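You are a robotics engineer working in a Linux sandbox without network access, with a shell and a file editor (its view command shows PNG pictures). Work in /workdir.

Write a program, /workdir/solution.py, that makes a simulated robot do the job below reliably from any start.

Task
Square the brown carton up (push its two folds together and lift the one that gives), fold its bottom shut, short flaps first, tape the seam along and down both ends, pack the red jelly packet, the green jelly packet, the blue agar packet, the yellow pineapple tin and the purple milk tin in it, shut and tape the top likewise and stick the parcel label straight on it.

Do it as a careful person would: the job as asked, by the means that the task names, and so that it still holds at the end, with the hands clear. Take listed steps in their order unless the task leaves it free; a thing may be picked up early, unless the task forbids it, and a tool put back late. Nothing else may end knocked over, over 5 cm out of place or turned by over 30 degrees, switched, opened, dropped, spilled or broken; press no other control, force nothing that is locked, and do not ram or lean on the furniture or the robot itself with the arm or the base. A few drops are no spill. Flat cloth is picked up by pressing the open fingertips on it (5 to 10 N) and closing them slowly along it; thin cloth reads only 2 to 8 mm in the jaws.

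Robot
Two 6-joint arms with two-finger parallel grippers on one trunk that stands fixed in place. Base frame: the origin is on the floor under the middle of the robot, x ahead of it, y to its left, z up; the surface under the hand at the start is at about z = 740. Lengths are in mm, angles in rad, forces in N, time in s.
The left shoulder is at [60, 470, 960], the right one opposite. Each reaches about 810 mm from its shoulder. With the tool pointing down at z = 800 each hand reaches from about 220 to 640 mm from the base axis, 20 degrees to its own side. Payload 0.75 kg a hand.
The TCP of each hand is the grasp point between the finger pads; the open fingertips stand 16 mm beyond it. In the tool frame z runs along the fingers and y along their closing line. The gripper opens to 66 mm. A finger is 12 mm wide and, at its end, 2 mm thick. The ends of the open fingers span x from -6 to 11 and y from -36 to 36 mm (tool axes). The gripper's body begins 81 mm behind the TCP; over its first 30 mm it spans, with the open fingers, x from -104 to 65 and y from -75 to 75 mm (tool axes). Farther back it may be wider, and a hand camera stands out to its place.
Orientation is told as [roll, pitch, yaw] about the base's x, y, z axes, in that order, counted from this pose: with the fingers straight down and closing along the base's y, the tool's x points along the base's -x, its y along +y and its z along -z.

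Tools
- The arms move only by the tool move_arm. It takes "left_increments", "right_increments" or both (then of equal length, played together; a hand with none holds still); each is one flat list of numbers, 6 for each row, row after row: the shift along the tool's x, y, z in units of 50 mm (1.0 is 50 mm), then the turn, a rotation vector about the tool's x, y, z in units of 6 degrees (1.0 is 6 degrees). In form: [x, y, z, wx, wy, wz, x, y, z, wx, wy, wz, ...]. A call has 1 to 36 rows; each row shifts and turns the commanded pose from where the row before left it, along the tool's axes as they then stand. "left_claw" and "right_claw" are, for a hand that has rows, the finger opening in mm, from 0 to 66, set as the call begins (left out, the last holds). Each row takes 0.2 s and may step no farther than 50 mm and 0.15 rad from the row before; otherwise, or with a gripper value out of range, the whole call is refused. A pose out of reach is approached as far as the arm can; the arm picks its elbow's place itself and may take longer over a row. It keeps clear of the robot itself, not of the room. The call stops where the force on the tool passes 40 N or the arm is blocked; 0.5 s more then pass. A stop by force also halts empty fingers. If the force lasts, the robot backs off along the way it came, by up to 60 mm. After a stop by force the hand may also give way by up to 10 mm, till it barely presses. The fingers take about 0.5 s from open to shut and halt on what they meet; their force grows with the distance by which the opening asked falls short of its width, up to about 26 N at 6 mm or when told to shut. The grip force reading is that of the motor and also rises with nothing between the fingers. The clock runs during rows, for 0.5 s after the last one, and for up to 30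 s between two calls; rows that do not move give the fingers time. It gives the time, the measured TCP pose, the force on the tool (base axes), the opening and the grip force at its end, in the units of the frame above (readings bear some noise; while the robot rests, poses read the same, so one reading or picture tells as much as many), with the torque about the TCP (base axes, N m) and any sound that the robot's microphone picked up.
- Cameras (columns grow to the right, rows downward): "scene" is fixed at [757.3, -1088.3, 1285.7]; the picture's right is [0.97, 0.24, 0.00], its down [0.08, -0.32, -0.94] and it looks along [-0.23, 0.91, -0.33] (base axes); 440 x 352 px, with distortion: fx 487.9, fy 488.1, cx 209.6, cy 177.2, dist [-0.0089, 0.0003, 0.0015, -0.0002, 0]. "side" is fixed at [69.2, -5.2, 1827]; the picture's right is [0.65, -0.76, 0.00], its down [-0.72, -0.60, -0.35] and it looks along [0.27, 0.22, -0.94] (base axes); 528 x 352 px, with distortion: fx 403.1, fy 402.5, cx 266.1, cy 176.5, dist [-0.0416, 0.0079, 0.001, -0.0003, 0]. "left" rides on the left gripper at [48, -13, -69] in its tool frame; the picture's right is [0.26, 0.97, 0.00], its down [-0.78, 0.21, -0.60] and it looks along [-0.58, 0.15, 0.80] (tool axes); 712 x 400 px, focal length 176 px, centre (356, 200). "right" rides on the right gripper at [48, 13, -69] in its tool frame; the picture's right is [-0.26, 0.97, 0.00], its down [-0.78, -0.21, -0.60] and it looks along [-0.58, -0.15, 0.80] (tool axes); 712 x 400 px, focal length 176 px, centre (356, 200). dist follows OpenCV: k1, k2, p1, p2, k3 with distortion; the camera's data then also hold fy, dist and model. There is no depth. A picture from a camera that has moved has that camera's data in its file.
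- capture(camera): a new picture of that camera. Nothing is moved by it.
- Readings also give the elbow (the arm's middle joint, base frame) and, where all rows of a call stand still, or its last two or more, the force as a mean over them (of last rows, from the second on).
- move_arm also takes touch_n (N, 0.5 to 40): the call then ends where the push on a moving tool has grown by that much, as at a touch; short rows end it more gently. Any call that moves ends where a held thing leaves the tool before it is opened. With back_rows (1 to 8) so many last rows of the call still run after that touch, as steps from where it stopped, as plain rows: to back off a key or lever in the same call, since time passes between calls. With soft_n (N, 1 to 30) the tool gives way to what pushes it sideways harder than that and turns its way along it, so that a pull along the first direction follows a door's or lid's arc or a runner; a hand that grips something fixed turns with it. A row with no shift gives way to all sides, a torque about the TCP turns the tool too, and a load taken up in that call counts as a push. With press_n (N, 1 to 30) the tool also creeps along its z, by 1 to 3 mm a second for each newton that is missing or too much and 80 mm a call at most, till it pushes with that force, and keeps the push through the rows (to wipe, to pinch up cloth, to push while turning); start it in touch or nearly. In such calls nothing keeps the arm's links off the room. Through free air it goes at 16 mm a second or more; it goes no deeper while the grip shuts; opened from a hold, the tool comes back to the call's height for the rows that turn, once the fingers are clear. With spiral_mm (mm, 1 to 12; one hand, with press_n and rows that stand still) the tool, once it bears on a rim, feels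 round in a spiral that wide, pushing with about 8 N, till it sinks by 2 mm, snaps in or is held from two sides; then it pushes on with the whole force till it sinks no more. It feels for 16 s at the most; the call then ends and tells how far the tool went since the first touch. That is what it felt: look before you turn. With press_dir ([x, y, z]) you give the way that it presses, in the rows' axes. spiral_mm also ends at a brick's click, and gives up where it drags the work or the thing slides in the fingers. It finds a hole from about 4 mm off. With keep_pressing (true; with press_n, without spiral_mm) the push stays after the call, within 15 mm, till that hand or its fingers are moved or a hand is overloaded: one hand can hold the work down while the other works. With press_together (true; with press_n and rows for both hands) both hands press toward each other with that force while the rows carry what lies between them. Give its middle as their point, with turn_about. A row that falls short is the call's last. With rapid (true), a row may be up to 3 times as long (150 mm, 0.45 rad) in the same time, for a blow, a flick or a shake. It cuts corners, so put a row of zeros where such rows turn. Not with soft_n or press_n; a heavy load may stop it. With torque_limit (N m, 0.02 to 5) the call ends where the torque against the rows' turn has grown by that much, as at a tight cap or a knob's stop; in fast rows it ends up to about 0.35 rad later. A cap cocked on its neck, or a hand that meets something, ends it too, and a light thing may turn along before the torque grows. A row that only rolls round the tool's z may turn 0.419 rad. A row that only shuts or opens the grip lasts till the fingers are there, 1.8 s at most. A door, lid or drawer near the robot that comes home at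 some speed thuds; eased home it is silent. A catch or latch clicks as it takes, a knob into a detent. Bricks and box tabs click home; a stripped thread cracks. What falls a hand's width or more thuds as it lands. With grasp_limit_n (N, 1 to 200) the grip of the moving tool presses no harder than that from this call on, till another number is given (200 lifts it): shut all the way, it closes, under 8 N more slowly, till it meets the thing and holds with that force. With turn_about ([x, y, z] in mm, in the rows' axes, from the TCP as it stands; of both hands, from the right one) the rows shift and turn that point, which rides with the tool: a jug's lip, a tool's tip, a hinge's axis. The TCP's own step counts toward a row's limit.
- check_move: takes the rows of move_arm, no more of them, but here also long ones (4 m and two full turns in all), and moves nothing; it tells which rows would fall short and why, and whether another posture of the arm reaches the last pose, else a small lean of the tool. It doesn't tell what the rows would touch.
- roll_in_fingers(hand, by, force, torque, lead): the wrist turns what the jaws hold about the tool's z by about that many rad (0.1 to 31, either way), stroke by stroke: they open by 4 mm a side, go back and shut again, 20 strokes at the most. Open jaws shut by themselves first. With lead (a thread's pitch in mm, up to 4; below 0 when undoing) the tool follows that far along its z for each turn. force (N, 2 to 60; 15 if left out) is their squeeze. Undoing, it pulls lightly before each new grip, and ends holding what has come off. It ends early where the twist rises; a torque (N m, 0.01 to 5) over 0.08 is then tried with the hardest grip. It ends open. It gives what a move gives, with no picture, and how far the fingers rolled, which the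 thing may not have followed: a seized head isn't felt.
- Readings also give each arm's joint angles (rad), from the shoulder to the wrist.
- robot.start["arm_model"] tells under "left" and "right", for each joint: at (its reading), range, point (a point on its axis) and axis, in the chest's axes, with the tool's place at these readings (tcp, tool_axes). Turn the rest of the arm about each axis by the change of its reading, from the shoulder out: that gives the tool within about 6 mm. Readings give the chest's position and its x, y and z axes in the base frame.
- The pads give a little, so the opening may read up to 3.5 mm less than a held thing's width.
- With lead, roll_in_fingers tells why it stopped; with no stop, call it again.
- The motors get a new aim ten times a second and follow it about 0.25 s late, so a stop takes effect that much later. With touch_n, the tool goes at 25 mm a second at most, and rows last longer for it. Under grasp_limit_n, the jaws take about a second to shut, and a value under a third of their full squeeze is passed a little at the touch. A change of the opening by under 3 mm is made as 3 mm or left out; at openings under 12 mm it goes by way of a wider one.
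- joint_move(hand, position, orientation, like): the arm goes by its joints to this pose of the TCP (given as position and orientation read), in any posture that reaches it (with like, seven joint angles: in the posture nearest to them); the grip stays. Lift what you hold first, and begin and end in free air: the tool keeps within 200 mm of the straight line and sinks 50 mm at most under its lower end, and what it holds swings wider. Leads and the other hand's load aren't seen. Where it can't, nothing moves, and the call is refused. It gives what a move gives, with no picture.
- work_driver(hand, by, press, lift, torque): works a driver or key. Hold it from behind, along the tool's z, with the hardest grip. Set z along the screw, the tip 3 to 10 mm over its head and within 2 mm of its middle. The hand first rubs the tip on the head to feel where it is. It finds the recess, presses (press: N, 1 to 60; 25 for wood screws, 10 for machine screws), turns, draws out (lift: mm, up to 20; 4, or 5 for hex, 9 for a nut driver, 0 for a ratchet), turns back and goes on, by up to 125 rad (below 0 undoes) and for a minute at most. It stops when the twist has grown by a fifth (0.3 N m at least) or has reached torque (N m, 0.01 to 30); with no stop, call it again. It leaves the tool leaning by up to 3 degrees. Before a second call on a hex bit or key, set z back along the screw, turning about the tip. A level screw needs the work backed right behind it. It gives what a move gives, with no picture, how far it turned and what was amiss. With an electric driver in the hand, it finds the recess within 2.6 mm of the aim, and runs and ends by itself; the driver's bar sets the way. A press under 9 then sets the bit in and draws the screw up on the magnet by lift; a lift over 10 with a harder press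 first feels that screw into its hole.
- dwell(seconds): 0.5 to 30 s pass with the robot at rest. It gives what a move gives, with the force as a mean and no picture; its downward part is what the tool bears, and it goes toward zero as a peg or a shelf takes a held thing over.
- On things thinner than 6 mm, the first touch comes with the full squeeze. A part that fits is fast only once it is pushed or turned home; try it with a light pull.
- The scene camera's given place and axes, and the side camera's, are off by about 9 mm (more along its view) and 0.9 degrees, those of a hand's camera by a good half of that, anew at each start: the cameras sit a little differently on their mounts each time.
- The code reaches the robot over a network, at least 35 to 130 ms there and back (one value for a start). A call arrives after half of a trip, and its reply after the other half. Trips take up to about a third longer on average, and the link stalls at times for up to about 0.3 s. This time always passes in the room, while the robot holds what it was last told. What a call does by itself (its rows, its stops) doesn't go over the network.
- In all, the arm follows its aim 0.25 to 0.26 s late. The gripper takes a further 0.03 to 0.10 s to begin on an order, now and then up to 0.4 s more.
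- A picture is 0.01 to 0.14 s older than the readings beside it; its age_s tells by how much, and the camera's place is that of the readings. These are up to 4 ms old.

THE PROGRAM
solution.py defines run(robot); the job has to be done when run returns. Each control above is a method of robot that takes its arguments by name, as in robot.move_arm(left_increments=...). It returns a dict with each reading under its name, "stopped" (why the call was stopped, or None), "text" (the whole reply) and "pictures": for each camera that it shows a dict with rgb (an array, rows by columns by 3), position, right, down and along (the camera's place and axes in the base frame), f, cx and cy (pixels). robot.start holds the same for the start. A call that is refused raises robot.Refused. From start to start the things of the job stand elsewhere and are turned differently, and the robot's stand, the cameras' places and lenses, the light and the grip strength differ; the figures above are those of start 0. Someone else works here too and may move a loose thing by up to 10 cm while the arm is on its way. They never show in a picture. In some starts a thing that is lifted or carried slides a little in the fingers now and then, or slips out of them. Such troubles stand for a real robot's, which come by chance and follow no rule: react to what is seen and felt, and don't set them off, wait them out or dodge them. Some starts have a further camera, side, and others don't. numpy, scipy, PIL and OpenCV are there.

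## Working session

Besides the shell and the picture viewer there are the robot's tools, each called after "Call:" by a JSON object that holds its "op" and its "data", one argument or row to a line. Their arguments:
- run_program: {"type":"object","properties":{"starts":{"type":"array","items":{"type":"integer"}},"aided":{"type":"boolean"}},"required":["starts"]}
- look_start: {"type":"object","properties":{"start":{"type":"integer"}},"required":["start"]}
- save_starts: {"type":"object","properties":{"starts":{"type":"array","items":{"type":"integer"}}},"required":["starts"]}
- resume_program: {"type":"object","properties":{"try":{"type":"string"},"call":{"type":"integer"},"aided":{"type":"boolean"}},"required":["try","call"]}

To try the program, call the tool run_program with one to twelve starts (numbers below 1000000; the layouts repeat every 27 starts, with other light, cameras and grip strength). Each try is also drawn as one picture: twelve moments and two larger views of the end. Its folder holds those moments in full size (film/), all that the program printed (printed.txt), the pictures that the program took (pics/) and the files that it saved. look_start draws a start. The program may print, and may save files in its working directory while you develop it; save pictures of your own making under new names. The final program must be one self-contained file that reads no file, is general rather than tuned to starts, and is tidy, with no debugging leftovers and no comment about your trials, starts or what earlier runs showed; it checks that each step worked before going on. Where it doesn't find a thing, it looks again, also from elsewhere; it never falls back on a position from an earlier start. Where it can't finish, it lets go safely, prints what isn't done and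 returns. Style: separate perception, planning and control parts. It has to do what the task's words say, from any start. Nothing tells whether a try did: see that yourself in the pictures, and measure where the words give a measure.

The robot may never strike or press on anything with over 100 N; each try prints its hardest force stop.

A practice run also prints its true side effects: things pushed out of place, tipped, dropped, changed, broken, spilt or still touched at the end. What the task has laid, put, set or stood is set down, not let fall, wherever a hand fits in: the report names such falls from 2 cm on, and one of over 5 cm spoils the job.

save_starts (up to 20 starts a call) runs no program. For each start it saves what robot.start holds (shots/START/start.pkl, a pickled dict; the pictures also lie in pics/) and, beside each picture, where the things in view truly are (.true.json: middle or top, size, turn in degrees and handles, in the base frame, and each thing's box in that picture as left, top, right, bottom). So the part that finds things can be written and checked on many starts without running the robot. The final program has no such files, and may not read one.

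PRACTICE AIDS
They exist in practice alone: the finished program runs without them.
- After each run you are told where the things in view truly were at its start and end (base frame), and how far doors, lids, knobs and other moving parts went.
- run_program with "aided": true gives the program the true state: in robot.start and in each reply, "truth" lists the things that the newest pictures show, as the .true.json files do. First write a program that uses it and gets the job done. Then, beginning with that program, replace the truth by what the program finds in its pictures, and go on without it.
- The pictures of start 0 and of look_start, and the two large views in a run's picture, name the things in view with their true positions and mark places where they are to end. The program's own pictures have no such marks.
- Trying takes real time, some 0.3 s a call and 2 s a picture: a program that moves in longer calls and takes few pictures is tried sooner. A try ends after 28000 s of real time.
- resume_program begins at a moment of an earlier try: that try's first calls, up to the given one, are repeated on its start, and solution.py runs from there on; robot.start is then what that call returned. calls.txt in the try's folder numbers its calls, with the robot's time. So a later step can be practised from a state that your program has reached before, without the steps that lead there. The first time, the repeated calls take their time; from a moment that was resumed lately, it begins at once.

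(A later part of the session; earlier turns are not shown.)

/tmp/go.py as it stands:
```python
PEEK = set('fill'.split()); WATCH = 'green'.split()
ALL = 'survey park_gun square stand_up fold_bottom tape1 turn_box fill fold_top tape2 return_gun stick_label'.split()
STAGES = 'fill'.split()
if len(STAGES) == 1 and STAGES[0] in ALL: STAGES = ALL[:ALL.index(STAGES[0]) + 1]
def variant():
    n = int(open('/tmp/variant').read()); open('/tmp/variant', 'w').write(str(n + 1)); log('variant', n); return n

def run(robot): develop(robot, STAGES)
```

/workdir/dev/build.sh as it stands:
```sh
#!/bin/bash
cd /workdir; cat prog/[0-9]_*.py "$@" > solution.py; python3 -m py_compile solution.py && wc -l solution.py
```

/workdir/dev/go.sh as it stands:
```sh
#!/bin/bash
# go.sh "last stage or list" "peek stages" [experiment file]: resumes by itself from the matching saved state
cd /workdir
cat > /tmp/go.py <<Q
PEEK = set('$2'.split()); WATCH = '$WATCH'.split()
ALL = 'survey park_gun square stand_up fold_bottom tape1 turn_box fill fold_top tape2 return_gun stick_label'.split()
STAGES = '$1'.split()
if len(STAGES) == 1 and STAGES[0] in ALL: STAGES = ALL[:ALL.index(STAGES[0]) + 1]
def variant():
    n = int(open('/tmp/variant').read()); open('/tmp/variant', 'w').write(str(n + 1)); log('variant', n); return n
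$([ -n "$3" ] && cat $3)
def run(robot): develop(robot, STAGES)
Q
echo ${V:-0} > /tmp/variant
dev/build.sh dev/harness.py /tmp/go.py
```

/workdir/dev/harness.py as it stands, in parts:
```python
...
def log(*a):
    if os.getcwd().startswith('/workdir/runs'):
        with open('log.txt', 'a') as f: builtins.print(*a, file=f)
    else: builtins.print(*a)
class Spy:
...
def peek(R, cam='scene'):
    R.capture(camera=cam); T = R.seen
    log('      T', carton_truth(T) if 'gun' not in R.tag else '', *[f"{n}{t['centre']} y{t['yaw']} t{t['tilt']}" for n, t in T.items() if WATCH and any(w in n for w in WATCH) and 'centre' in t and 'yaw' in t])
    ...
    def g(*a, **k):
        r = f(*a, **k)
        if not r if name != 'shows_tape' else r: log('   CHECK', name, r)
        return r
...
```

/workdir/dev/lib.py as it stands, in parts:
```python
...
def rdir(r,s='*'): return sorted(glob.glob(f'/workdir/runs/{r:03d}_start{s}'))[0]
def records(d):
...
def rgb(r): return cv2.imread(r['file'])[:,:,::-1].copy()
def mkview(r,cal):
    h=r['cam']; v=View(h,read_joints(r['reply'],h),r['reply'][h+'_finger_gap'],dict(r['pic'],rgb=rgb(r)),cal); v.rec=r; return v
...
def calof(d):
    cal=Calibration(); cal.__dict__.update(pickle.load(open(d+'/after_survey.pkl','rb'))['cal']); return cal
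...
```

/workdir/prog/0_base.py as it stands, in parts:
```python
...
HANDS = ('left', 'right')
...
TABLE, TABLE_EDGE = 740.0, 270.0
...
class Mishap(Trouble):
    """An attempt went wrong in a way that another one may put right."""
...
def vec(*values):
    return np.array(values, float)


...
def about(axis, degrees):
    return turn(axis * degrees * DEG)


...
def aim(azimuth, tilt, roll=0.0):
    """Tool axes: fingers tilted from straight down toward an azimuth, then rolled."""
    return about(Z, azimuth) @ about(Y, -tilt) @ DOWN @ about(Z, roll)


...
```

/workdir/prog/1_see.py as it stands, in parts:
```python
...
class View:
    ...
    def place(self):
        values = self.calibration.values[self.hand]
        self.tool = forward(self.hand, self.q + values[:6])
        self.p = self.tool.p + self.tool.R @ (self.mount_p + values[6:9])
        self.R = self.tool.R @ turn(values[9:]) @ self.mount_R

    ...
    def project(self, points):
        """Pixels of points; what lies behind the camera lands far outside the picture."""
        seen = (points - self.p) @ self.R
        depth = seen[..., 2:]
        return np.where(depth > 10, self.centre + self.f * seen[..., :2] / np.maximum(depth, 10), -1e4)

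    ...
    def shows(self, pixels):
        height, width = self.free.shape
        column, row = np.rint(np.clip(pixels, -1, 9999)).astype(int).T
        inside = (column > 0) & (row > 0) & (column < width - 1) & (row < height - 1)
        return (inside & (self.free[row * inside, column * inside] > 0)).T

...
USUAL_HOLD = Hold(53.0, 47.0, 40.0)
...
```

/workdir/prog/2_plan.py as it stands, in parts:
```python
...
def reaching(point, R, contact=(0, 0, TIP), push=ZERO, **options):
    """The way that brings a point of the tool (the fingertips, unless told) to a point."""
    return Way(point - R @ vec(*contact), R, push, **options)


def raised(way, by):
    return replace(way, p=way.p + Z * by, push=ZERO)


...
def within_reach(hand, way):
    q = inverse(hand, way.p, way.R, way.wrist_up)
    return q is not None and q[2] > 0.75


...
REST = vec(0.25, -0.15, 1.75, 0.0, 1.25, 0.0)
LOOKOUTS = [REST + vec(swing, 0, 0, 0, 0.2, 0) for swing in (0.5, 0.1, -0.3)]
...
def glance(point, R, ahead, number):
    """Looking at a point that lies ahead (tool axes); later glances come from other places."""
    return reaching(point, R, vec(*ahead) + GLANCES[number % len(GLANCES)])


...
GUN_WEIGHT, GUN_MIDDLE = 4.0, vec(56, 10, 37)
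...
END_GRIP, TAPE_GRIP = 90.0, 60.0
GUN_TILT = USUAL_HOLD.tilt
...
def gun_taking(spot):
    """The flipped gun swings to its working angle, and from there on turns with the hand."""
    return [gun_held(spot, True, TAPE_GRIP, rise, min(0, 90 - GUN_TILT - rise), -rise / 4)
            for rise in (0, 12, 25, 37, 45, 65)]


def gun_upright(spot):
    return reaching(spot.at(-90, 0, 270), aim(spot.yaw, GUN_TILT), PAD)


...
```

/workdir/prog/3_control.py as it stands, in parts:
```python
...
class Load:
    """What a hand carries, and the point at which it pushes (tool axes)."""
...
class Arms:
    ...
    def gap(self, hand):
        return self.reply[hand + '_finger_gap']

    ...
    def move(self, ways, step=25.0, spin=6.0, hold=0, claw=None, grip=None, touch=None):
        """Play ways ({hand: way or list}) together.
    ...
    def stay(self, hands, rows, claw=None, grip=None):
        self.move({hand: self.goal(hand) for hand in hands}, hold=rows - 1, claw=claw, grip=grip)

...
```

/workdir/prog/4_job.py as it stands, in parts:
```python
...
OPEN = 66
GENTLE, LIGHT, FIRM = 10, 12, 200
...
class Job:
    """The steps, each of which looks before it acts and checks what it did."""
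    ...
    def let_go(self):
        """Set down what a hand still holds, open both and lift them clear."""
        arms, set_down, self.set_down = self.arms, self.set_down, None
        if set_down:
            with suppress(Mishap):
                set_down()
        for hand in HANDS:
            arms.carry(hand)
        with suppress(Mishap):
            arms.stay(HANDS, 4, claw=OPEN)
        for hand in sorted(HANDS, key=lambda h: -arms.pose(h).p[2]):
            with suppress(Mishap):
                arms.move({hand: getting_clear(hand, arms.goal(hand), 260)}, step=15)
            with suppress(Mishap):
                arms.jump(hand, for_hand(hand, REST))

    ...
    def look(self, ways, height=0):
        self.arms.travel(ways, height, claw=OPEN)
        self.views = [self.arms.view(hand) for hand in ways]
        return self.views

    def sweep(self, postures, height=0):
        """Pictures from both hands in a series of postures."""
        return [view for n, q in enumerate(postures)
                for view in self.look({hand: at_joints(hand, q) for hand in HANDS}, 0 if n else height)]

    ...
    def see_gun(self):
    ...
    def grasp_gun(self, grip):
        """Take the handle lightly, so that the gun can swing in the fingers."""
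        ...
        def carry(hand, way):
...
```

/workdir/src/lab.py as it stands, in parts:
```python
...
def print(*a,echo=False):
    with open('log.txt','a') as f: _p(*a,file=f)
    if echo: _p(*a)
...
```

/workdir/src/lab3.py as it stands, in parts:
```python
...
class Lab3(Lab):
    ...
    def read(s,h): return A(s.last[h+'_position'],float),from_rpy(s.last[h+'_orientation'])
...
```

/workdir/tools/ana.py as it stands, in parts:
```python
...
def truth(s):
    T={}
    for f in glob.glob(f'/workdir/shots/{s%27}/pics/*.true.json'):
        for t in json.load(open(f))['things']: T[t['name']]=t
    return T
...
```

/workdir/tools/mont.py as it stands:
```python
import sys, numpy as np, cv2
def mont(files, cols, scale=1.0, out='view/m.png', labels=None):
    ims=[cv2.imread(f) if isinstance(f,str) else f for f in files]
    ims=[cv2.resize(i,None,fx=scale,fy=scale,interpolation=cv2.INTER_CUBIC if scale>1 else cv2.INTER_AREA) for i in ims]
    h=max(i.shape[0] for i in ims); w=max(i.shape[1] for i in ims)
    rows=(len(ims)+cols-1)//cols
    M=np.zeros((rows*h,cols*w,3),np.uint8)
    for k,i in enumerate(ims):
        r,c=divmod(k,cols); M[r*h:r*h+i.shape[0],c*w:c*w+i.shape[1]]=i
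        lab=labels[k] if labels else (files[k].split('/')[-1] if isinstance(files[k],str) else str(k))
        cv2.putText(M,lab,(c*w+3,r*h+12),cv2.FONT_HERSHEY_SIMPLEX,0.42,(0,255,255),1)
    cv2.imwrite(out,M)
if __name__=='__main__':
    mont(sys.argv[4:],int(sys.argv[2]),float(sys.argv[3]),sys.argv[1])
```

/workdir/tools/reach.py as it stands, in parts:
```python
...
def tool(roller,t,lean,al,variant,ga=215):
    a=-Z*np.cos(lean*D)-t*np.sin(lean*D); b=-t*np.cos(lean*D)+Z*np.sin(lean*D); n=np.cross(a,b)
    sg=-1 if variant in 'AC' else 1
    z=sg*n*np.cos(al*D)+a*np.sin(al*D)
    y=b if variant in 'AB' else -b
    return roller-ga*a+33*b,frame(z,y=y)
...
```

```bash
cd /workdir; grep -n -A400 "DONE turn_box" runs/112_start1008/log.txt | sed -E 's/ sh .*t:[-0-9?,]+//' | cut -c1-200 | sed -n 28,85p; grep -H -E "STOP|LETGO|CHECK|TROUBLE" runs/112_*/log.txt | cut -c1-200
```

```text
171-#202 fill r [384 -222 1079] e[-1 1 -1] F[6 4 2] g66/0  
172-      T [463.0, 67.0, 787.0] y-50 t90 green jelly packet[411.0, 271.0, 755.0] y-94.0 t0
173-   fit card [411  14 -51  92 -40 -39 -36 -39] m0.97 n190 s0.9
174-#205 fill l [470 -19 836] e[-2 -2 -1] F[1 -2 2] g50/9  
175-      T [463.0, 67.0, 787.0] y-50 t90 green jelly packet[411.0, 271.0, 755.0] y-94.0 t0
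176-#207 fill l [471 -18 786] e[-1 -2 0] F[2 -2 2] g50/10  
177-      T [463.0, 67.0, 787.0] y-50 t90 green jelly packet[411.0, 271.0, 755.0] y-94.0 t0
178-#209 fill l [470 -19 785] e[-2 -3 -2] F[2 -2 2] g56/0  
179-      T [463.0, 67.0, 787.0] y-50 t90 green jelly packet[411.0, 271.0, 755.0] y-94.0 t0
180-#211 fill l [471 -18 931] e[-1 -1 1] F[1 0 -5] g56/0  
181-      T [462.0, 68.0, 787.0] y-50 t90 green jelly packet[411.0, 271.0, 755.0] y-94.0 t0
182-#213 fill l [372 127 1006] e[-1 -4 0] F[7 -7 1] g66/0  
183-      T [462.0, 68.0, 787.0] y-50 t90 green jelly packet[411.0, 271.0, 755.0] y-94.0 t0
184-   fit card [408  12 -50  92 -39 -41 -37 -36] m0.99 n145 s0.6
185-#216 fill l [417 308 844] e[-3 0 0] F[3 0 3] g66/0  
186-      T [462.0, 68.0, 787.0] y-50 t90 green jelly packet[411.0, 271.0, 755.0] y-94.0 t0
187-   fit green [418 268 -95] m0.78 n78 s0.6
188-#219 fill l [403 304 818] e[-1 -1 -1] F[2 0 2] g63/0  
189-      T [462.0, 68.0, 787.0] y-50 t90 green jelly packet[411.0, 271.0, 755.0] y-94.0 t0
190-#221 fill l [417 277 772] e[-1 0 -1] F[-5 2 4] g63/0  
191-      T [462.0, 68.0, 787.0] y-50 t90 green jelly packet[411.0, 271.0, 755.0] y-94.0 t0
192-#223 fill l [420 276 772] e[1 -1 -1] F[-2 2 2] g54/9  
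193-      T [462.0, 68.0, 787.0] y-50 t90 green jelly packet[416.0, 270.0, 755.0] y-96.0 t0
194-#225 fill l [404 300 955] e[-2 -2 0] F[-1 0 -6] g54/9  
195-      T [462.0, 68.0, 787.0] y-50 t90 green jelly packet[400.0, 294.0, 937.0] y-96.0 t0
196-#227 fill r [383 -223 1079] e[-1 0 -1] F[3 2 0] g66/0  
197-      T [462.0, 68.0, 787.0] y-50 t90 green jelly packet[401.0, 294.0, 938.0] y-96.0 t0
198-   fit card [410  14 -51  93 -40 -39 -36 -38] m0.97 n188 s0.8
199-#230 fill l [419 -46 839] e[-2 -2 0] F[1 -1 2] g54/9  
200-      T [462.0, 68.0, 787.0] y-50 t90 green jelly packet[417.0, -54.0, 824.0] y-51.0 t39
201-#232 fill l [419 -46 790] e[-3 -2 1] F[-1 1 4] g54/9  
202-      T [462.0, 68.0, 787.0] y-50 t90 green jelly packet[416.0, -54.0, 775.0] y-51.0 t39
203-#234 fill l [419 -46 790] e[-3 -3 1] F[3 -4 4] g54/9  
204-      T [462.0, 68.0, 787.0] y-50 t90 green jelly packet[416.0, -54.0, 775.0] y-52.0 t39
205-#236 fill l [421 -44 928] e[-1 0 -2] F[1 -1 -6] g54/9  
206-      T [462.0, 68.0, 787.0] y-50 t90 green jelly packet[417.0, -52.0, 912.0] y-52.0 t39
207-#238 fill l [371 129 1006] e[-1 -2 -1] F[6 -7 1] g66/0 thud 
208-      T [461.0, 67.0, 787.0] y-51 t90 green jelly packet[403.0, -62.0, 762.0] y-50.0 t0
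209-   fit card [408  11 -51  92 -39 -40 -37 -36] m0.98 n147 s0.6
210-#241 fill l [442 376 848] e[-2 0 1] F[3 0 4] g66/0  
211-      T [461.0, 67.0, 787.0] y-51 t90 green jelly packet[403.0, -62.0, 762.0] y-50.0 t0
212-   fit blue [443 366 -93] m0.78 n62 s0.6
213-#244 fill l [432 373 819] e[-2 -1 0] F[2 1 3] g53/0  
214-      T [461.0, 67.0, 787.0] y-51 t90 green jelly packet[403.0, -62.0, 762.0] y-50.0 t0
215-#246 fill l [441 365 765] e[-2 0 0] F[-6 2 2] g53/0  
216-      T [461.0, 67.0, 787.0] y-51 t90 green jelly packet[403.0, -62.0, 762.0] y-50.0 t0
217-#248 fill l [442 364 765] e[-1 -2 0] F[-3 0 3] g44/8  
218-      T [461.0, 67.0, 787.0] y-51 t90 green jelly packet[403.0, -62.0, 762.0] y-50.0 t0
219-#250 fill l [433 373 955] e[-2 0 0] F[0 0 -6] g43/8  
220-      T [461.0, 67.0, 787.0] y-51 t90 green jelly packet[403.0, -62.0, 762.0] y-50.0 t0
221-#252 fill r [381 -223 1081] e[-2 0 1] F[5 1 2] g66/0  
222-      T [461.0, 67.0, 787.0] y-51 t90 green jelly packet[403.0, -62.0, 762.0] y-50.0 t0
223-   fit card [409  13 -51  92 -40 -39 -35 -37] m0.97 n194 s0.9
224-#255 fill l [344 45 830] e[-2 -2 2] F[2 -2 3] g43/8  
225-      T [461.0, 67.0, 787.0] y-51 t90 green jelly packet[403.0, -62.0, 762.0] y-50.0 t0
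226-#257 fill l [345 44 782] e[-1 -3 3] F[2 -1 7] g43/8  
227-      T [461.0, 67.0, 787.0] y-51 t90 green jelly packet[403.0, -62.0, 762.0] y-50.0 t0
228-#259 fill l [344 43 781] e[-2 -4 2] F[2 -1 6] g48/0  
```

```bash
cd /workdir; python3 - <<'Q'
p='prog/4_job.py'; s=open(p).read()
s=s.replace("""            arms.carry(hand)
            arms.stay([hand], 3, claw=good.width + 6)
""","""            arms.carry(hand)
            held = arms.gap(hand)
            arms.stay([hand], 3, claw=min(max(held, good.width) + 6, OPEN))
            if arms.gap(hand) < held + 2:
                raise Mishap('the fingers do not open')
""")
open(p,'w').write(s)
Q
cat > x/drop.py <<'Q'
def _drop(self):
    arms=self.arms; v=variant()
    lean,pitch,yaw,up=[(25,0,0,10),(-25,0,0,10),(25,0,50,10),(-25,0,-50,10),(0,20,100,30),(0,-20,-120,30),(20,5,-100,50),(-20,5,120,50),(0,0,0,60),(0,20,150,20),(0,-20,-160,20),(3,0,30,60)][v%12]
    self.see_gun(); self.grasp_gun(TAPE_GRIP); taking=gun_taking(self.gun)
    arms.move({'right': taking[1:-1]}, step=15); arms.stay(['right'], 3, claw=0, grip=FIRM); arms.move({'right': taking[-1]}, step=15)
    arms.carry('right', Load(GUN_WEIGHT, GUN_MIDDLE))
    arms.move({'right': [raised(taking[-1], 40), gun_upright(self.gun)]}, step=20)
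    R=about(Z,yaw)@about(X,lean)@about(Y,pitch)@aim(0,GUN_TILT)
    for x,y in ((470,-480),(430,-480),(400,-500),(380,-450),(340,-470),(500,-480)):
        w=reaching(vec(x,y,TABLE+up+12),R,USUAL_HOLD.roller)
        if within_reach('right',raised(w,40)): break
    arms.move({'right':[replace(raised(w,40),by_joints=True),w]},step=15)
    arms.carry('right'); arms.stay(['right'],8,claw=66)
    self.let_go()
def _over(self):
    arms=self.arms; R=arms.robot
    self.sweep(LOOKOUTS,290); g=R.truth['red tape gun']; log('GUN',g)
    c=vec(*g['centre'])
    for n in range(5):
        with suppress(Mishap): self.look({'right':glance(c,aim(0,0),(-30,0,170),n)},260)
    peek(R)
Job.drop=_drop; Job.over=_over
Q
WATCH="gun" dev/go.sh "fold_bottom drop over" "" x/drop.py
```

```text
2473 solution.py
```

Call:
{"op": "resume_program", "data": {
  "try": "112_start1010",
  "call": 111,
  "aided": true
}}

```text
start 1010: the program ran to its end; ended at 287 s after 36 calls; force stops 0; side effects: pc gun on the floor; picture: runs/113_start1010/film.png
truly, at the start (base frame, mm): red jelly packet middle [332.0, 435.0, 755.0], turned -93.0 degrees; brown carton inside top [428.0, 182.0, 818.0], turned -89.0 degrees; green jelly packet middle [410.0, 397.0, 755.0], turned -83.0 degrees; blue agar packet middle [423.0, 553.0, 752.0], turned -107.0 degrees; yellow pineapple tin middle [318.0, 554.0, 758.0], turned -92.0 degrees; purple milk tin middle [383.0, -297.0, 757.0], turned -110.0 degrees; parcel label middle [529.0, 473.0, 815.0], turned -103.0 degrees; brown carton back bottom flap middle [386.0, 32.0, 751.0], turned to 0.0 degrees (shut 90.0, open 0.0); brown carton right bottom flap middle [390.0, 2.0, 744.0], turned to -0.0 degrees (shut 90.0, open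 0.0); brown carton back wall middle [470.0, 33.0, 751.0], turned to 178.0 degrees (shut 90.0, open 0.0); brown carton front bottom flap middle [384.0, 181.0, 742.0], turned to 0.0 degrees (shut 90.0, open 0.0); brown carton left bottom flap middle [387.0, 212.0, 748.0], turned to 0.0 degrees (shut 90.0, open 0.0); red tape gun middle [460.0, -165.0, 769.0], turned 10.0 degrees; brown carton back top flap middle [554.0, 34.0, 751.0], turned to 0.0 degrees (shut 90.0, open 0.0); brown carton left wall middle [467.0, 213.0, 748.0], turned to 2.0 degrees (shut 90.0, open 0.0); label feeder middle [554.0, 467.0, 777.0], turned -103.0 degrees
truly, at the end (base frame, mm): brown carton middle [353.0, -45.0, 861.0], turned -46.0 degrees; red jelly packet middle [332.0, 435.0, 755.0], turned -93.0 degrees; green jelly packet middle [410.0, 397.0, 755.0], turned -83.0 degrees; blue agar packet middle [423.0, 553.0, 752.0], turned -107.0 degrees; yellow pineapple tin middle [318.0, 554.0, 758.0], turned -92.0 degrees; purple milk tin middle [383.0, -297.0, 757.0], turned -110.0 degrees; parcel label middle [529.0, 473.0, 815.0], turned -103.0 degrees; brown carton right wall middle [485.0, -71.0, 861.0], turned to 87.4 degrees (shut 90.0, open 0.0); brown carton right bottom flap middle [460.0, -43.0, 896.0], turned to 100.2 degrees (shut 90.0, open 0.0); label feeder middle [554.0, 467.0, 777.0], turned -103.0 degrees; brown carton front bottom flap middle [375.0, -24.0, 931.0], turned to 52.2 degrees (shut 90.0, open 0.0); brown carton right top flap middle [485.0, -71.0, 782.0], turned to -0.0 degrees (shut 90.0, open 0.0); brown carton front top flap middle [353.0, -45.0, 778.0], turned to 0.0 degrees (shut 90.0, open 0.0); brown carton back bottom flap middle [447.0, 36.0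, 931.0], turned to 52.2 degrees (shut 90.0, open 0.0); brown carton left bottom flap middle [362.0, 55.0, 897.0], turned to 99.6 degrees (shut 90.0, open 0.0); brown carton back wall middle [468.0, 57.0, 861.0], turned to 92.6 degrees (shut 90.0, open 0.0)
truly, parts that move: brown carton back bottom flap turns from 90 (shut) to 0 (open) degrees: 0 at the start, 0 to 90.6 on the way, 52.2 at the end; brown carton right bottom flap turns from 90 (shut) to 0 (open) degrees: -0 at the start, -1 to 172 on the way, 100.2 at the end; brown carton back wall turns from 90 (shut) to 0 (open) degrees: 178 at the start, 45 to 178 on the way, 92.6 at the end; brown carton front bottom flap turns from 90 (shut) to 0 (open) degrees: 0 at the start, 0 to 90.5 on the way, 52.2 at the end; brown carton left bottom flap turns from 90 (shut) to 0 (open) degrees: 0 at the start, -1.4 to 172 on the way, 99.6 at the end; brown carton back top flap turns from 90 (shut) to 0 (open) degrees: 0 at the start, 0 to 3.1 on the way, 1.6 at the end; brown carton left wall turns from 90 (shut) to 0 (open) degrees: 2 at the start, 2 to 135 on the way, 87.4 at the end; brown carton left top flap turns from 90 (shut) to 0 (open) degrees: 0 at the start, 0 to 0 on the way, 0 at the end
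drop 127; over 147;
```

Call:
{"op": "resume_program", "data": {
  "try": "112_start1010",
  "call": 111,
  "aided": true
}}

```text
start 1010: the program ran to its end; ended at 287 s after 36 calls; force stops 0; side effects: none; picture: runs/114_start1010/film.png
truly, at the start (base frame, mm): red jelly packet middle [332.0, 435.0, 755.0], turned -93.0 degrees; brown carton inside top [428.0, 182.0, 818.0], turned -89.0 degrees; green jelly packet middle [410.0, 397.0, 755.0], turned -83.0 degrees; blue agar packet middle [423.0, 553.0, 752.0], turned -107.0 degrees; yellow pineapple tin middle [318.0, 554.0, 758.0], turned -92.0 degrees; purple milk tin middle [383.0, -297.0, 757.0], turned -110.0 degrees; parcel label middle [529.0, 473.0, 815.0], turned -103.0 degrees; brown carton back bottom flap middle [386.0, 32.0, 751.0], turned to 0.0 degrees (shut 90.0, open 0.0); brown carton right bottom flap middle [390.0, 2.0, 744.0], turned to -0.0 degrees (shut 90.0, open 0.0); brown carton back wall middle [470.0, 33.0, 751.0], turned to 178.0 degrees (shut 90.0, open 0.0); brown carton front bottom flap middle [384.0, 181.0, 742.0], turned to 0.0 degrees (shut 90.0, open 0.0); brown carton left bottom flap middle [387.0, 212.0, 748.0], turned to 0.0 degrees (shut 90.0, open 0.0); red tape gun middle [460.0, -165.0, 769.0], turned 10.0 degrees; brown carton back top flap middle [554.0, 34.0, 751.0], turned to 0.0 degrees (shut 90.0, open 0.0); brown carton left wall middle [467.0, 213.0, 748.0], turned to 2.0 degrees (shut 90.0, open 0.0); label feeder middle [554.0, 467.0, 777.0], turned -103.0 degrees
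truly, at the end (base frame, mm): brown carton middle [353.0, -45.0, 861.0], turned -46.0 degrees; red jelly packet middle [332.0, 435.0, 755.0], turned -93.0 degrees; brown carton inside top [408.0, 8.0, 901.0], turned -46.0 degrees; green jelly packet middle [410.0, 397.0, 755.0], turned -83.0 degrees; blue agar packet middle [423.0, 553.0, 752.0], turned -107.0 degrees; yellow pineapple tin middle [318.0, 554.0, 758.0], turned -92.0 degrees; purple milk tin middle [383.0, -297.0, 757.0], turned -110.0 degrees; parcel label middle [529.0, 473.0, 815.0], turned -103.0 degrees; red tape gun middle [465.0, -429.0, 827.0], turned -78.0 degrees; label feeder middle [554.0, 467.0, 777.0], turned -103.0 degrees; brown carton right wall middle [485.0, -71.0, 861.0], turned to 87.4 degrees (shut 90.0, open 0.0); brown carton right bottom flap middle [460.0, -43.0, 896.0], turned to 100.2 degrees (shut 90.0, open 0.0); brown carton front bottom flap middle [375.0, -24.0, 931.0], turned to 52.2 degrees (shut 90.0, open 0.0); brown carton right top flap middle [485.0, -71.0, 782.0], turned to -0.0 degrees (shut 90.0, open 0.0); brown carton back bottom flap middle [447.0, 36.0, 931.0], turned to 52.2 degrees (shut 90.0, open 0.0); brown carton front top flap middle [353.0, -45.0, 778.0], turned to 0.0 degrees (shut 90.0, open 0.0)
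truly, parts that move: brown carton back bottom flap turns from 90 (shut) to 0 (open) degrees: 0 at the start, 0 to 52.2 on the way, 52.2 at the end; brown carton right bottom flap turns from 90 (shut) to 0 (open) degrees: -0 at the start, -0 to 100.2 on the way, 100.2 at the end; brown carton back wall turns from 90 (shut) to 0 (open) degrees: 178 at the start, 92.6 to 178 on the way, 92.6 at the end; brown carton front bottom flap turns from 90 (shut) to 0 (open) degrees: 0 at the start, 0 to 52.2 on the way, 52.2 at the end; brown carton left bottom flap turns from 90 (shut) to 0 (open) degrees: 0 at the start, 0 to 99.6 on the way, 99.6 at the end; brown carton back top flap turns from 90 (shut) to 0 (open) degrees: 0 at the start, 0 to 0 on the way, 0 at the end; brown carton left wall turns from 90 (shut) to 0 (open) degrees: 2 at the start, 2 to 87.4 on the way, 87.4 at the end; brown carton right wall turns from 90 (shut) to 0 (open) degrees: 87.4 at the start, 87.4 to 87.4 on the way, 87.4 at the end
drop 127; over 147;
```

Call:
{"op": "resume_program", "data": {
  "try": "112_start1010",
  "call": 111,
  "aided": true
}}

```text
start 1010: the program ran to its end; ended at 287 s after 36 calls; force stops 0; side effects: none; picture: runs/115_start1010/film.png
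truly, at the start (base frame, mm): red jelly packet middle [332.0, 435.0, 755.0], turned -93.0 degrees; brown carton inside top [428.0, 182.0, 818.0], turned -89.0 degrees; green jelly packet middle [410.0, 397.0, 755.0], turned -83.0 degrees; blue agar packet middle [423.0, 553.0, 752.0], turned -107.0 degrees; yellow pineapple tin middle [318.0, 554.0, 758.0], turned -92.0 degrees; purple milk tin middle [383.0, -297.0, 757.0], turned -110.0 degrees; parcel label middle [529.0, 473.0, 815.0], turned -103.0 degrees; brown carton back bottom flap middle [386.0, 32.0, 751.0], turned to 0.0 degrees (shut 90.0, open 0.0); brown carton right bottom flap middle [390.0, 2.0, 744.0], turned to -0.0 degrees (shut 90.0, open 0.0); brown carton back wall middle [470.0, 33.0, 751.0], turned to 178.0 degrees (shut 90.0, open 0.0); brown carton front bottom flap middle [384.0, 181.0, 742.0], turned to 0.0 degrees (shut 90.0, open 0.0); brown carton left bottom flap middle [387.0, 212.0, 748.0], turned to 0.0 degrees (shut 90.0, open 0.0); red tape gun middle [460.0, -165.0, 769.0], turned 10.0 degrees; brown carton back top flap middle [554.0, 34.0, 751.0], turned to 0.0 degrees (shut 90.0, open 0.0); brown carton left wall middle [467.0, 213.0, 748.0], turned to 2.0 degrees (shut 90.0, open 0.0); label feeder middle [554.0, 467.0, 777.0], turned -103.0 degrees
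truly, at the end (base frame, mm): brown carton middle [353.0, -45.0, 861.0], turned -46.0 degrees; red jelly packet middle [332.0, 435.0, 755.0], turned -93.0 degrees; brown carton inside top [408.0, 8.0, 901.0], turned -46.0 degrees; green jelly packet middle [410.0, 397.0, 755.0], turned -83.0 degrees; blue agar packet middle [423.0, 553.0, 752.0], turned -107.0 degrees; yellow pineapple tin middle [318.0, 554.0, 758.0], turned -92.0 degrees; purple milk tin middle [383.0, -297.0, 757.0], turned -110.0 degrees; parcel label middle [529.0, 473.0, 815.0], turned -103.0 degrees; red tape gun middle [289.0, -427.0, 769.0], turned -54.0 degrees; label feeder middle [554.0, 467.0, 777.0], turned -103.0 degrees; brown carton front bottom flap middle [375.0, -24.0, 931.0], turned to 52.2 degrees (shut 90.0, open 0.0); brown carton right bottom flap middle [460.0, -43.0, 896.0], turned to 100.2 degrees (shut 90.0, open 0.0); brown carton right wall middle [485.0, -71.0, 861.0], turned to 87.4 degrees (shut 90.0, open 0.0); brown carton front top flap middle [353.0, -45.0, 778.0], turned to 0.0 degrees (shut 90.0, open 0.0); brown carton right top flap middle [485.0, -71.0, 782.0], turned to -0.0 degrees (shut 90.0, open 0.0); brown carton left bottom flap middle [362.0, 55.0, 897.0], turned to 99.6 degrees (shut 90.0, open 0.0)
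truly, parts that move: brown carton back bottom flap turns from 90 (shut) to 0 (open) degrees: 0 at the start, 0 to 52.2 on the way, 52.2 at the end; brown carton right bottom flap turns from 90 (shut) to 0 (open) degrees: -0 at the start, -0 to 100.2 on the way, 100.2 at the end; brown carton back wall turns from 90 (shut) to 0 (open) degrees: 178 at the start, 92.6 to 178 on the way, 92.6 at the end; brown carton front bottom flap turns from 90 (shut) to 0 (open) degrees: 0 at the start, 0 to 52.2 on the way, 52.2 at the end; brown carton left bottom flap turns from 90 (shut) to 0 (open) degrees: 0 at the start, 0 to 99.6 on the way, 99.6 at the end; brown carton back top flap turns from 90 (shut) to 0 (open) degrees: 0 at the start, 0 to 0 on the way, 0 at the end; brown carton left wall turns from 90 (shut) to 0 (open) degrees: 2 at the start, 2 to 87.4 on the way, 87.4 at the end; brown carton right wall turns from 90 (shut) to 0 (open) degrees: 87.4 at the start, 87.4 to 87.4 on the way, 87.4 at the end
drop 127; over 147;
```

Call:
{"op": "resume_program", "data": {
  "try": "112_start1010",
  "call": 111,
  "aided": true
}}

```text
start 1010: the program ran to its end; ended at 286 s after 36 calls; force stops 0; side effects: none; picture: runs/116_start1010/film.png
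truly, at the start (base frame, mm): red jelly packet middle [332.0, 435.0, 755.0], turned -93.0 degrees; brown carton inside top [428.0, 182.0, 818.0], turned -89.0 degrees; green jelly packet middle [410.0, 397.0, 755.0], turned -83.0 degrees; blue agar packet middle [423.0, 553.0, 752.0], turned -107.0 degrees; yellow pineapple tin middle [318.0, 554.0, 758.0], turned -92.0 degrees; purple milk tin middle [383.0, -297.0, 757.0], turned -110.0 degrees; parcel label middle [529.0, 473.0, 815.0], turned -103.0 degrees; brown carton back bottom flap middle [386.0, 32.0, 751.0], turned to 0.0 degrees (shut 90.0, open 0.0); brown carton right bottom flap middle [390.0, 2.0, 744.0], turned to -0.0 degrees (shut 90.0, open 0.0); brown carton back wall middle [470.0, 33.0, 751.0], turned to 178.0 degrees (shut 90.0, open 0.0); brown carton front bottom flap middle [384.0, 181.0, 742.0], turned to 0.0 degrees (shut 90.0, open 0.0); brown carton left bottom flap middle [387.0, 212.0, 748.0], turned to 0.0 degrees (shut 90.0, open 0.0); red tape gun middle [460.0, -165.0, 769.0], turned 10.0 degrees; brown carton back top flap middle [554.0, 34.0, 751.0], turned to 0.0 degrees (shut 90.0, open 0.0); brown carton left wall middle [467.0, 213.0, 748.0], turned to 2.0 degrees (shut 90.0, open 0.0); label feeder middle [554.0, 467.0, 777.0], turned -103.0 degrees
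truly, at the end (base frame, mm): brown carton middle [353.0, -45.0, 861.0], turned -46.0 degrees; red jelly packet middle [332.0, 435.0, 755.0], turned -93.0 degrees; brown carton inside top [408.0, 8.0, 901.0], turned -46.0 degrees; green jelly packet middle [410.0, 397.0, 755.0], turned -83.0 degrees; blue agar packet middle [423.0, 553.0, 752.0], turned -107.0 degrees; yellow pineapple tin middle [318.0, 554.0, 758.0], turned -92.0 degrees; purple milk tin middle [383.0, -297.0, 757.0], turned -110.0 degrees; parcel label middle [529.0, 473.0, 815.0], turned -103.0 degrees; red tape gun middle [507.0, -440.0, 827.0], turned -128.0 degrees; label feeder middle [554.0, 467.0, 777.0], turned -103.0 degrees; brown carton right wall middle [485.0, -71.0, 861.0], turned to 87.4 degrees (shut 90.0, open 0.0); brown carton right bottom flap middle [460.0, -43.0, 896.0], turned to 100.2 degrees (shut 90.0, open 0.0); brown carton front bottom flap middle [375.0, -24.0, 931.0], turned to 52.2 degrees (shut 90.0, open 0.0); brown carton right top flap middle [485.0, -71.0, 782.0], turned to -0.0 degrees (shut 90.0, open 0.0); brown carton back bottom flap middle [447.0, 36.0, 931.0], turned to 52.2 degrees (shut 90.0, open 0.0); brown carton front top flap middle [353.0, -45.0, 778.0], turned to 0.0 degrees (shut 90.0, open 0.0)
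truly, parts that move: brown carton back bottom flap turns from 90 (shut) to 0 (open) degrees: 0 at the start, 0 to 52.2 on the way, 52.2 at the end; brown carton right bottom flap turns from 90 (shut) to 0 (open) degrees: -0 at the start, -0 to 100.2 on the way, 100.2 at the end; brown carton back wall turns from 90 (shut) to 0 (open) degrees: 178 at the start, 92.6 to 178 on the way, 92.6 at the end; brown carton front bottom flap turns from 90 (shut) to 0 (open) degrees: 0 at the start, 0 to 52.2 on the way, 52.2 at the end; brown carton left bottom flap turns from 90 (shut) to 0 (open) degrees: 0 at the start, 0 to 99.6 on the way, 99.6 at the end; brown carton back top flap turns from 90 (shut) to 0 (open) degrees: 0 at the start, 0 to 0 on the way, 0 at the end; brown carton left wall turns from 90 (shut) to 0 (open) degrees: 2 at the start, 2 to 87.4 on the way, 87.4 at the end; brown carton right wall turns from 90 (shut) to 0 (open) degrees: 87.4 at the start, 87.4 to 87.4 on the way, 87.4 at the end
drop 127; over 147;
```

```bash
cd /workdir; grep -h GUN runs/11[3-6]_*/log.txt | cut -c1-330; python3 - <<'Q'
exec(open('/workdir/dev/lib.py').read())
ims=[]
for r in (114,115,116):
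    rs=[x for x in records(rdir(r)) if x['tag']=='over']
    ims+=[cv2.resize(rgb(rs[-1])[:,:,::-1],(375,300)), rgb(rs[6])[:300,100:612,::-1], rgb(rs[9])[:300,100:612,::-1]]
cv2.imwrite('/workdir/view/m.png',np.vstack([np.hstack(ims[i:i+3]) for i in (0,3,6)]))
Q
```

```text
GUN {'name': 'red tape gun', 'centre': [471.0, -418.0, 767.0], 'size': [307.0, 125.0, 58.0], 'yaw': -180.0, 'tilt': 176, 'foot_top_z': [727.0, 808.0], 'handles': [[564.0, -434.0, 761.0]]}
GUN {'name': 'red tape gun', 'centre': [465.0, -429.0, 827.0], 'size': [307.0, 125.0, 58.0], 'yaw': -78.0, 'tilt': 90, 'foot_top_z': [671.0, 983.0], 'handles': [[455.0, -381.0, 908.0]]}
GUN {'name': 'red tape gun', 'centre': [289.0, -427.0, 769.0], 'size': [307.0, 125.0, 58.0], 'yaw': -54.0, 'tilt': 0, 'foot_top_z': [740.0, 798.0], 'handles': [[220.0, -362.0, 769.0]]}
GUN {'name': 'red tape gun', 'centre': [507.0, -440.0, 827.0], 'size': [307.0, 125.0, 58.0], 'yaw': -128.0, 'tilt': 90, 'foot_top_z': [671.0, 983.0], 'handles': [[537.0, -401.0, 908.0]]}
```

View /workdir/view/m.png

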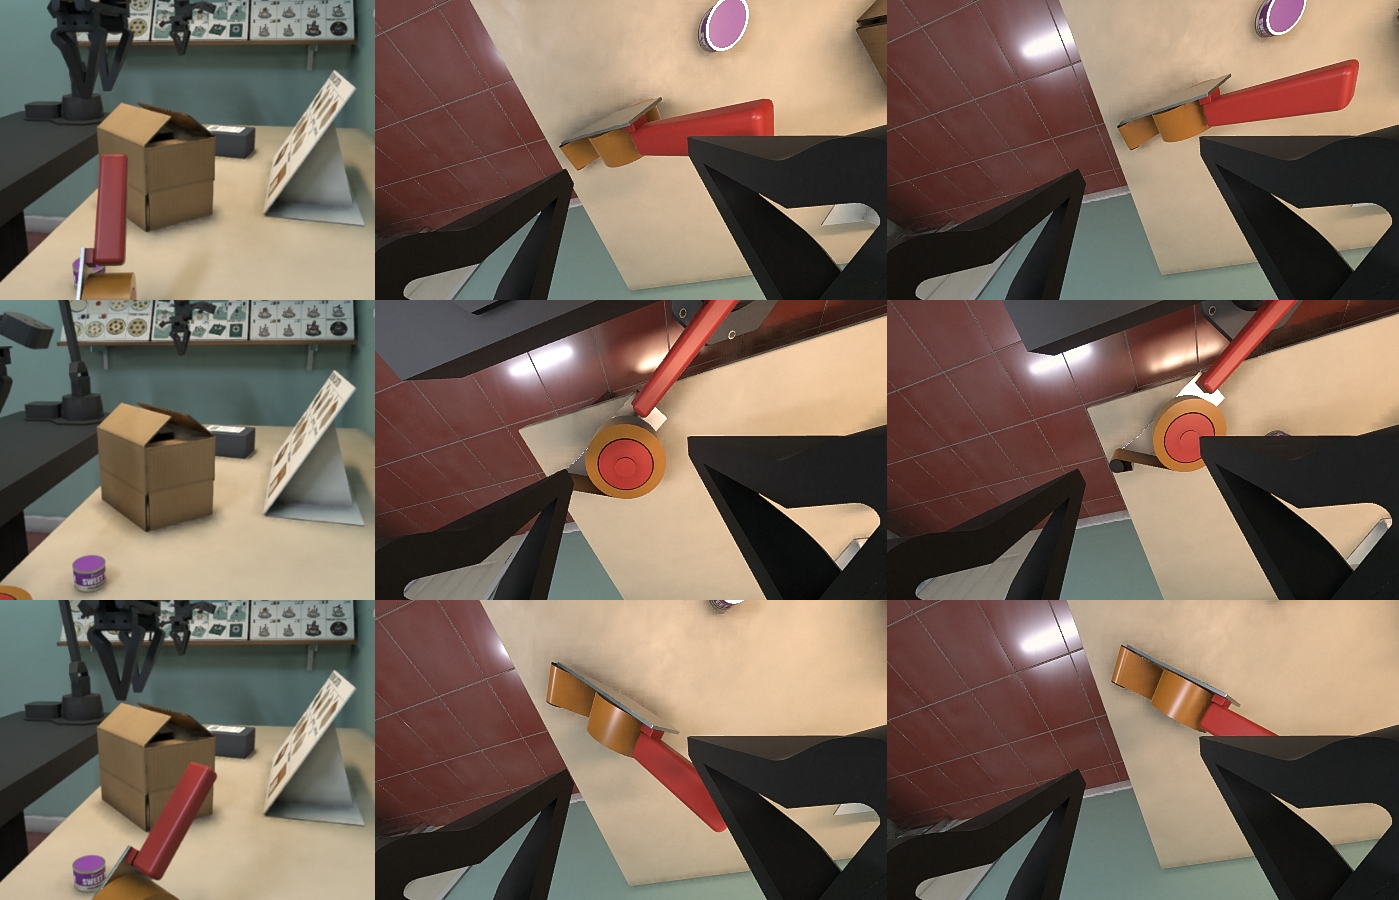

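```bash
cd /workdir; python3 - <<'Q'
exec(open('/workdir/dev/lib.py').read())
d=rdir(106,184); rs=records(d)
print([r['seen']['red tape gun'] for r in rs if 'red tape gun' in r['seen']][-1])
d=rdir(114); cal=calof(rdir(112,1010)); rs=[x for x in records(d) if x['tag']=='over' and x['cam'] in HANDS]
v0={h:next(mkview(r,cal) for r in rs if r['cam']==h) for h in HANDS}
def cover(qs):
    xs=np.arange(220,720,40); ys=np.arange(-760,100,40)
    n=np.zeros((len(xs),len(ys)),int)
    P=np.array([[vec(x,y,TABLE+30) for y in ys] for x in xs])
    for q in qs:
        v=v0['right']; v.q=q; v.place(); n+=v.shows(v.project(P))&(np.linalg.norm(P-v.p,axis=-1)<560); print(np.round(v.tool.p), np.round(v.tool.R[:,2],2))
    print('   ',' '.join('%2d'%(y//10%100 if 0 else -y//10) for y in ys))
    for x,row in zip(xs,n): print(x,' '.join('%2d'%k for k in row))
cover(LOOKOUTS)
cover([REST+vec(s,l,-l*.9,0,w,0) for s,l,w in ((.4,0,.42),(.4,.2,.12),(.4,.4,-.15),(-.1,.4,-.15),(-.1,.2,.12),(-.1,0,.42))])
Q
```

```text
{'name': 'red tape gun', 'centre': [427.0, -687.0, 789.0], 'size': [307.0, 125.0, 58.0], 'yaw': -91.0, 'tilt': 90, 'foot_top_z': [676.0, 903.0], 'handles': [[428.0, -594.0, 772.0]]}
[ 301. -244. 1057.] [ 0.06  0.05 -1.  ]
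[ 370. -356. 1057.] [ 0.07  0.03 -1.  ]
[ 390. -485. 1057.] [ 0.08 -0.   -1.  ]
    76 72 68 64 60 56 52 48 44 40 36 32 28 24 20 16 12  8  4  0 -4 -8
220  0  0  0  0  0  0  0  0  0  0  0  0  1  1  1  1  1  1  1  2  2  0
260  1  1  1  1  0  0  0  0  0  0  0  1  1  2  2  2  2  2  2  1  1  0
300  1  1  1  1  1  1  1  2  1  2  2  2  2  2  2  2  2  2  1  1  1  0
340  2  2  2  2  2  2  2  3  3  3  3  3  2  2  2  2  2  1  1  1  1  0
380  2  2  2  2  2  2  3  3  3  3  3  3  3  3  3  3  2  1  1  1  1  0
420  2  2  2  2  3  3  3  3  3  3  3  3  3  3  3  3  2  2  1  0  0  0
460  2  2  2  3  3  3  3  3  3  3  3  3  3  2  2  2  2  2  1  1  1  0
500  1  2  2  2  3  3  3  3  3  3  3  3  3  2  2  2  2  2  1  1  1  1
540  0  1  1  1  2  3  3  3  3  2  2  2  1  1  2  2  2  1  1  1  1  0
580  0  0  1  2  2  2  2  2  2  2  2  1  1  1  2  1  1  1  1  1  0  0
620  0  0  1  2  2  1  1  2  3  2  2  1  1  1  2  2  1  1  1  0  0  0
660  0  0  1  1  1  1  1  1  2  2  1  1  1  1  2  2  2  0  0  0  0  0
700  0  0  1  1  1  1  1  1  2  2  1  1  1  1  1  1  0  0  0  0  0  0
[ 287. -296. 1059.] [-0.11 -0.08 -0.99]
[ 379. -226. 1044.] [ 0.11  0.08 -0.99]
[ 463. -162. 1030.] [ 0.3   0.23 -0.93]
[ 561. -393. 1030.] [ 0.37  0.06 -0.93]
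[ 457. -409. 1044.] [ 0.14  0.02 -0.99]
[ 343. -426. 1059.] [-0.14 -0.02 -0.99]
    76 72 68 64 60 56 52 48 44 40 36 32 28 24 20 16 12  8  4  0 -4 -8
220  1  1  1  1  1  1  2  2  2  2  2  2  2  2  2  2  2  1  2  1  1  1
260  1  1  1  1  2  2  2  2  2  2  2  2  2  2  2  1  2  2  2  2  1  1
300  1  1  2  2  2  2  2  2  2  2  2  2  2  2  2  2  2  2  2  2  1  1
340  1  2  2  2  2  2  2  2  2  2  2  2  3  3  3  2  2  2  2  2  1  1
380  2  2  3  3  3  3  3  3  3  2  3  2  2  2  2  2  2  1  1  1  1  1
420  2  2  3  3  3  3  3  3  4  4  2  3  3  3  3  3  3  4  2  2  1  1
460  2  2  2  2  2  3  4  4  4  3  3  3  3  3  3  4  4  3  3  3  1  1
500  2  1  1  3  3  4  4  4  3  3  3  4  3  4  4  4  4  4  3  3  1  1
540  2  2  2  3  3  4  4  4  3  3  3  5  4  4  4  4  4  4  4  4  1  1
580  2  2  2  2  3  5  5  4  4  5  5  6  5  4  4  4  4  4  4  3  3  0
620  2  2  2  2  3  4  4  5  5  5  5  5  4  3  4  4  4  3  3  3  3  1
660  2  2  2  1  2  2  5  5  5  5  5  5  4  4  4  3  3  3  3  3  3  0
700  1  1  1  1  1  2  4  5  5  5  5  4  3  2  3  3  3  3  3  3  1  1
```

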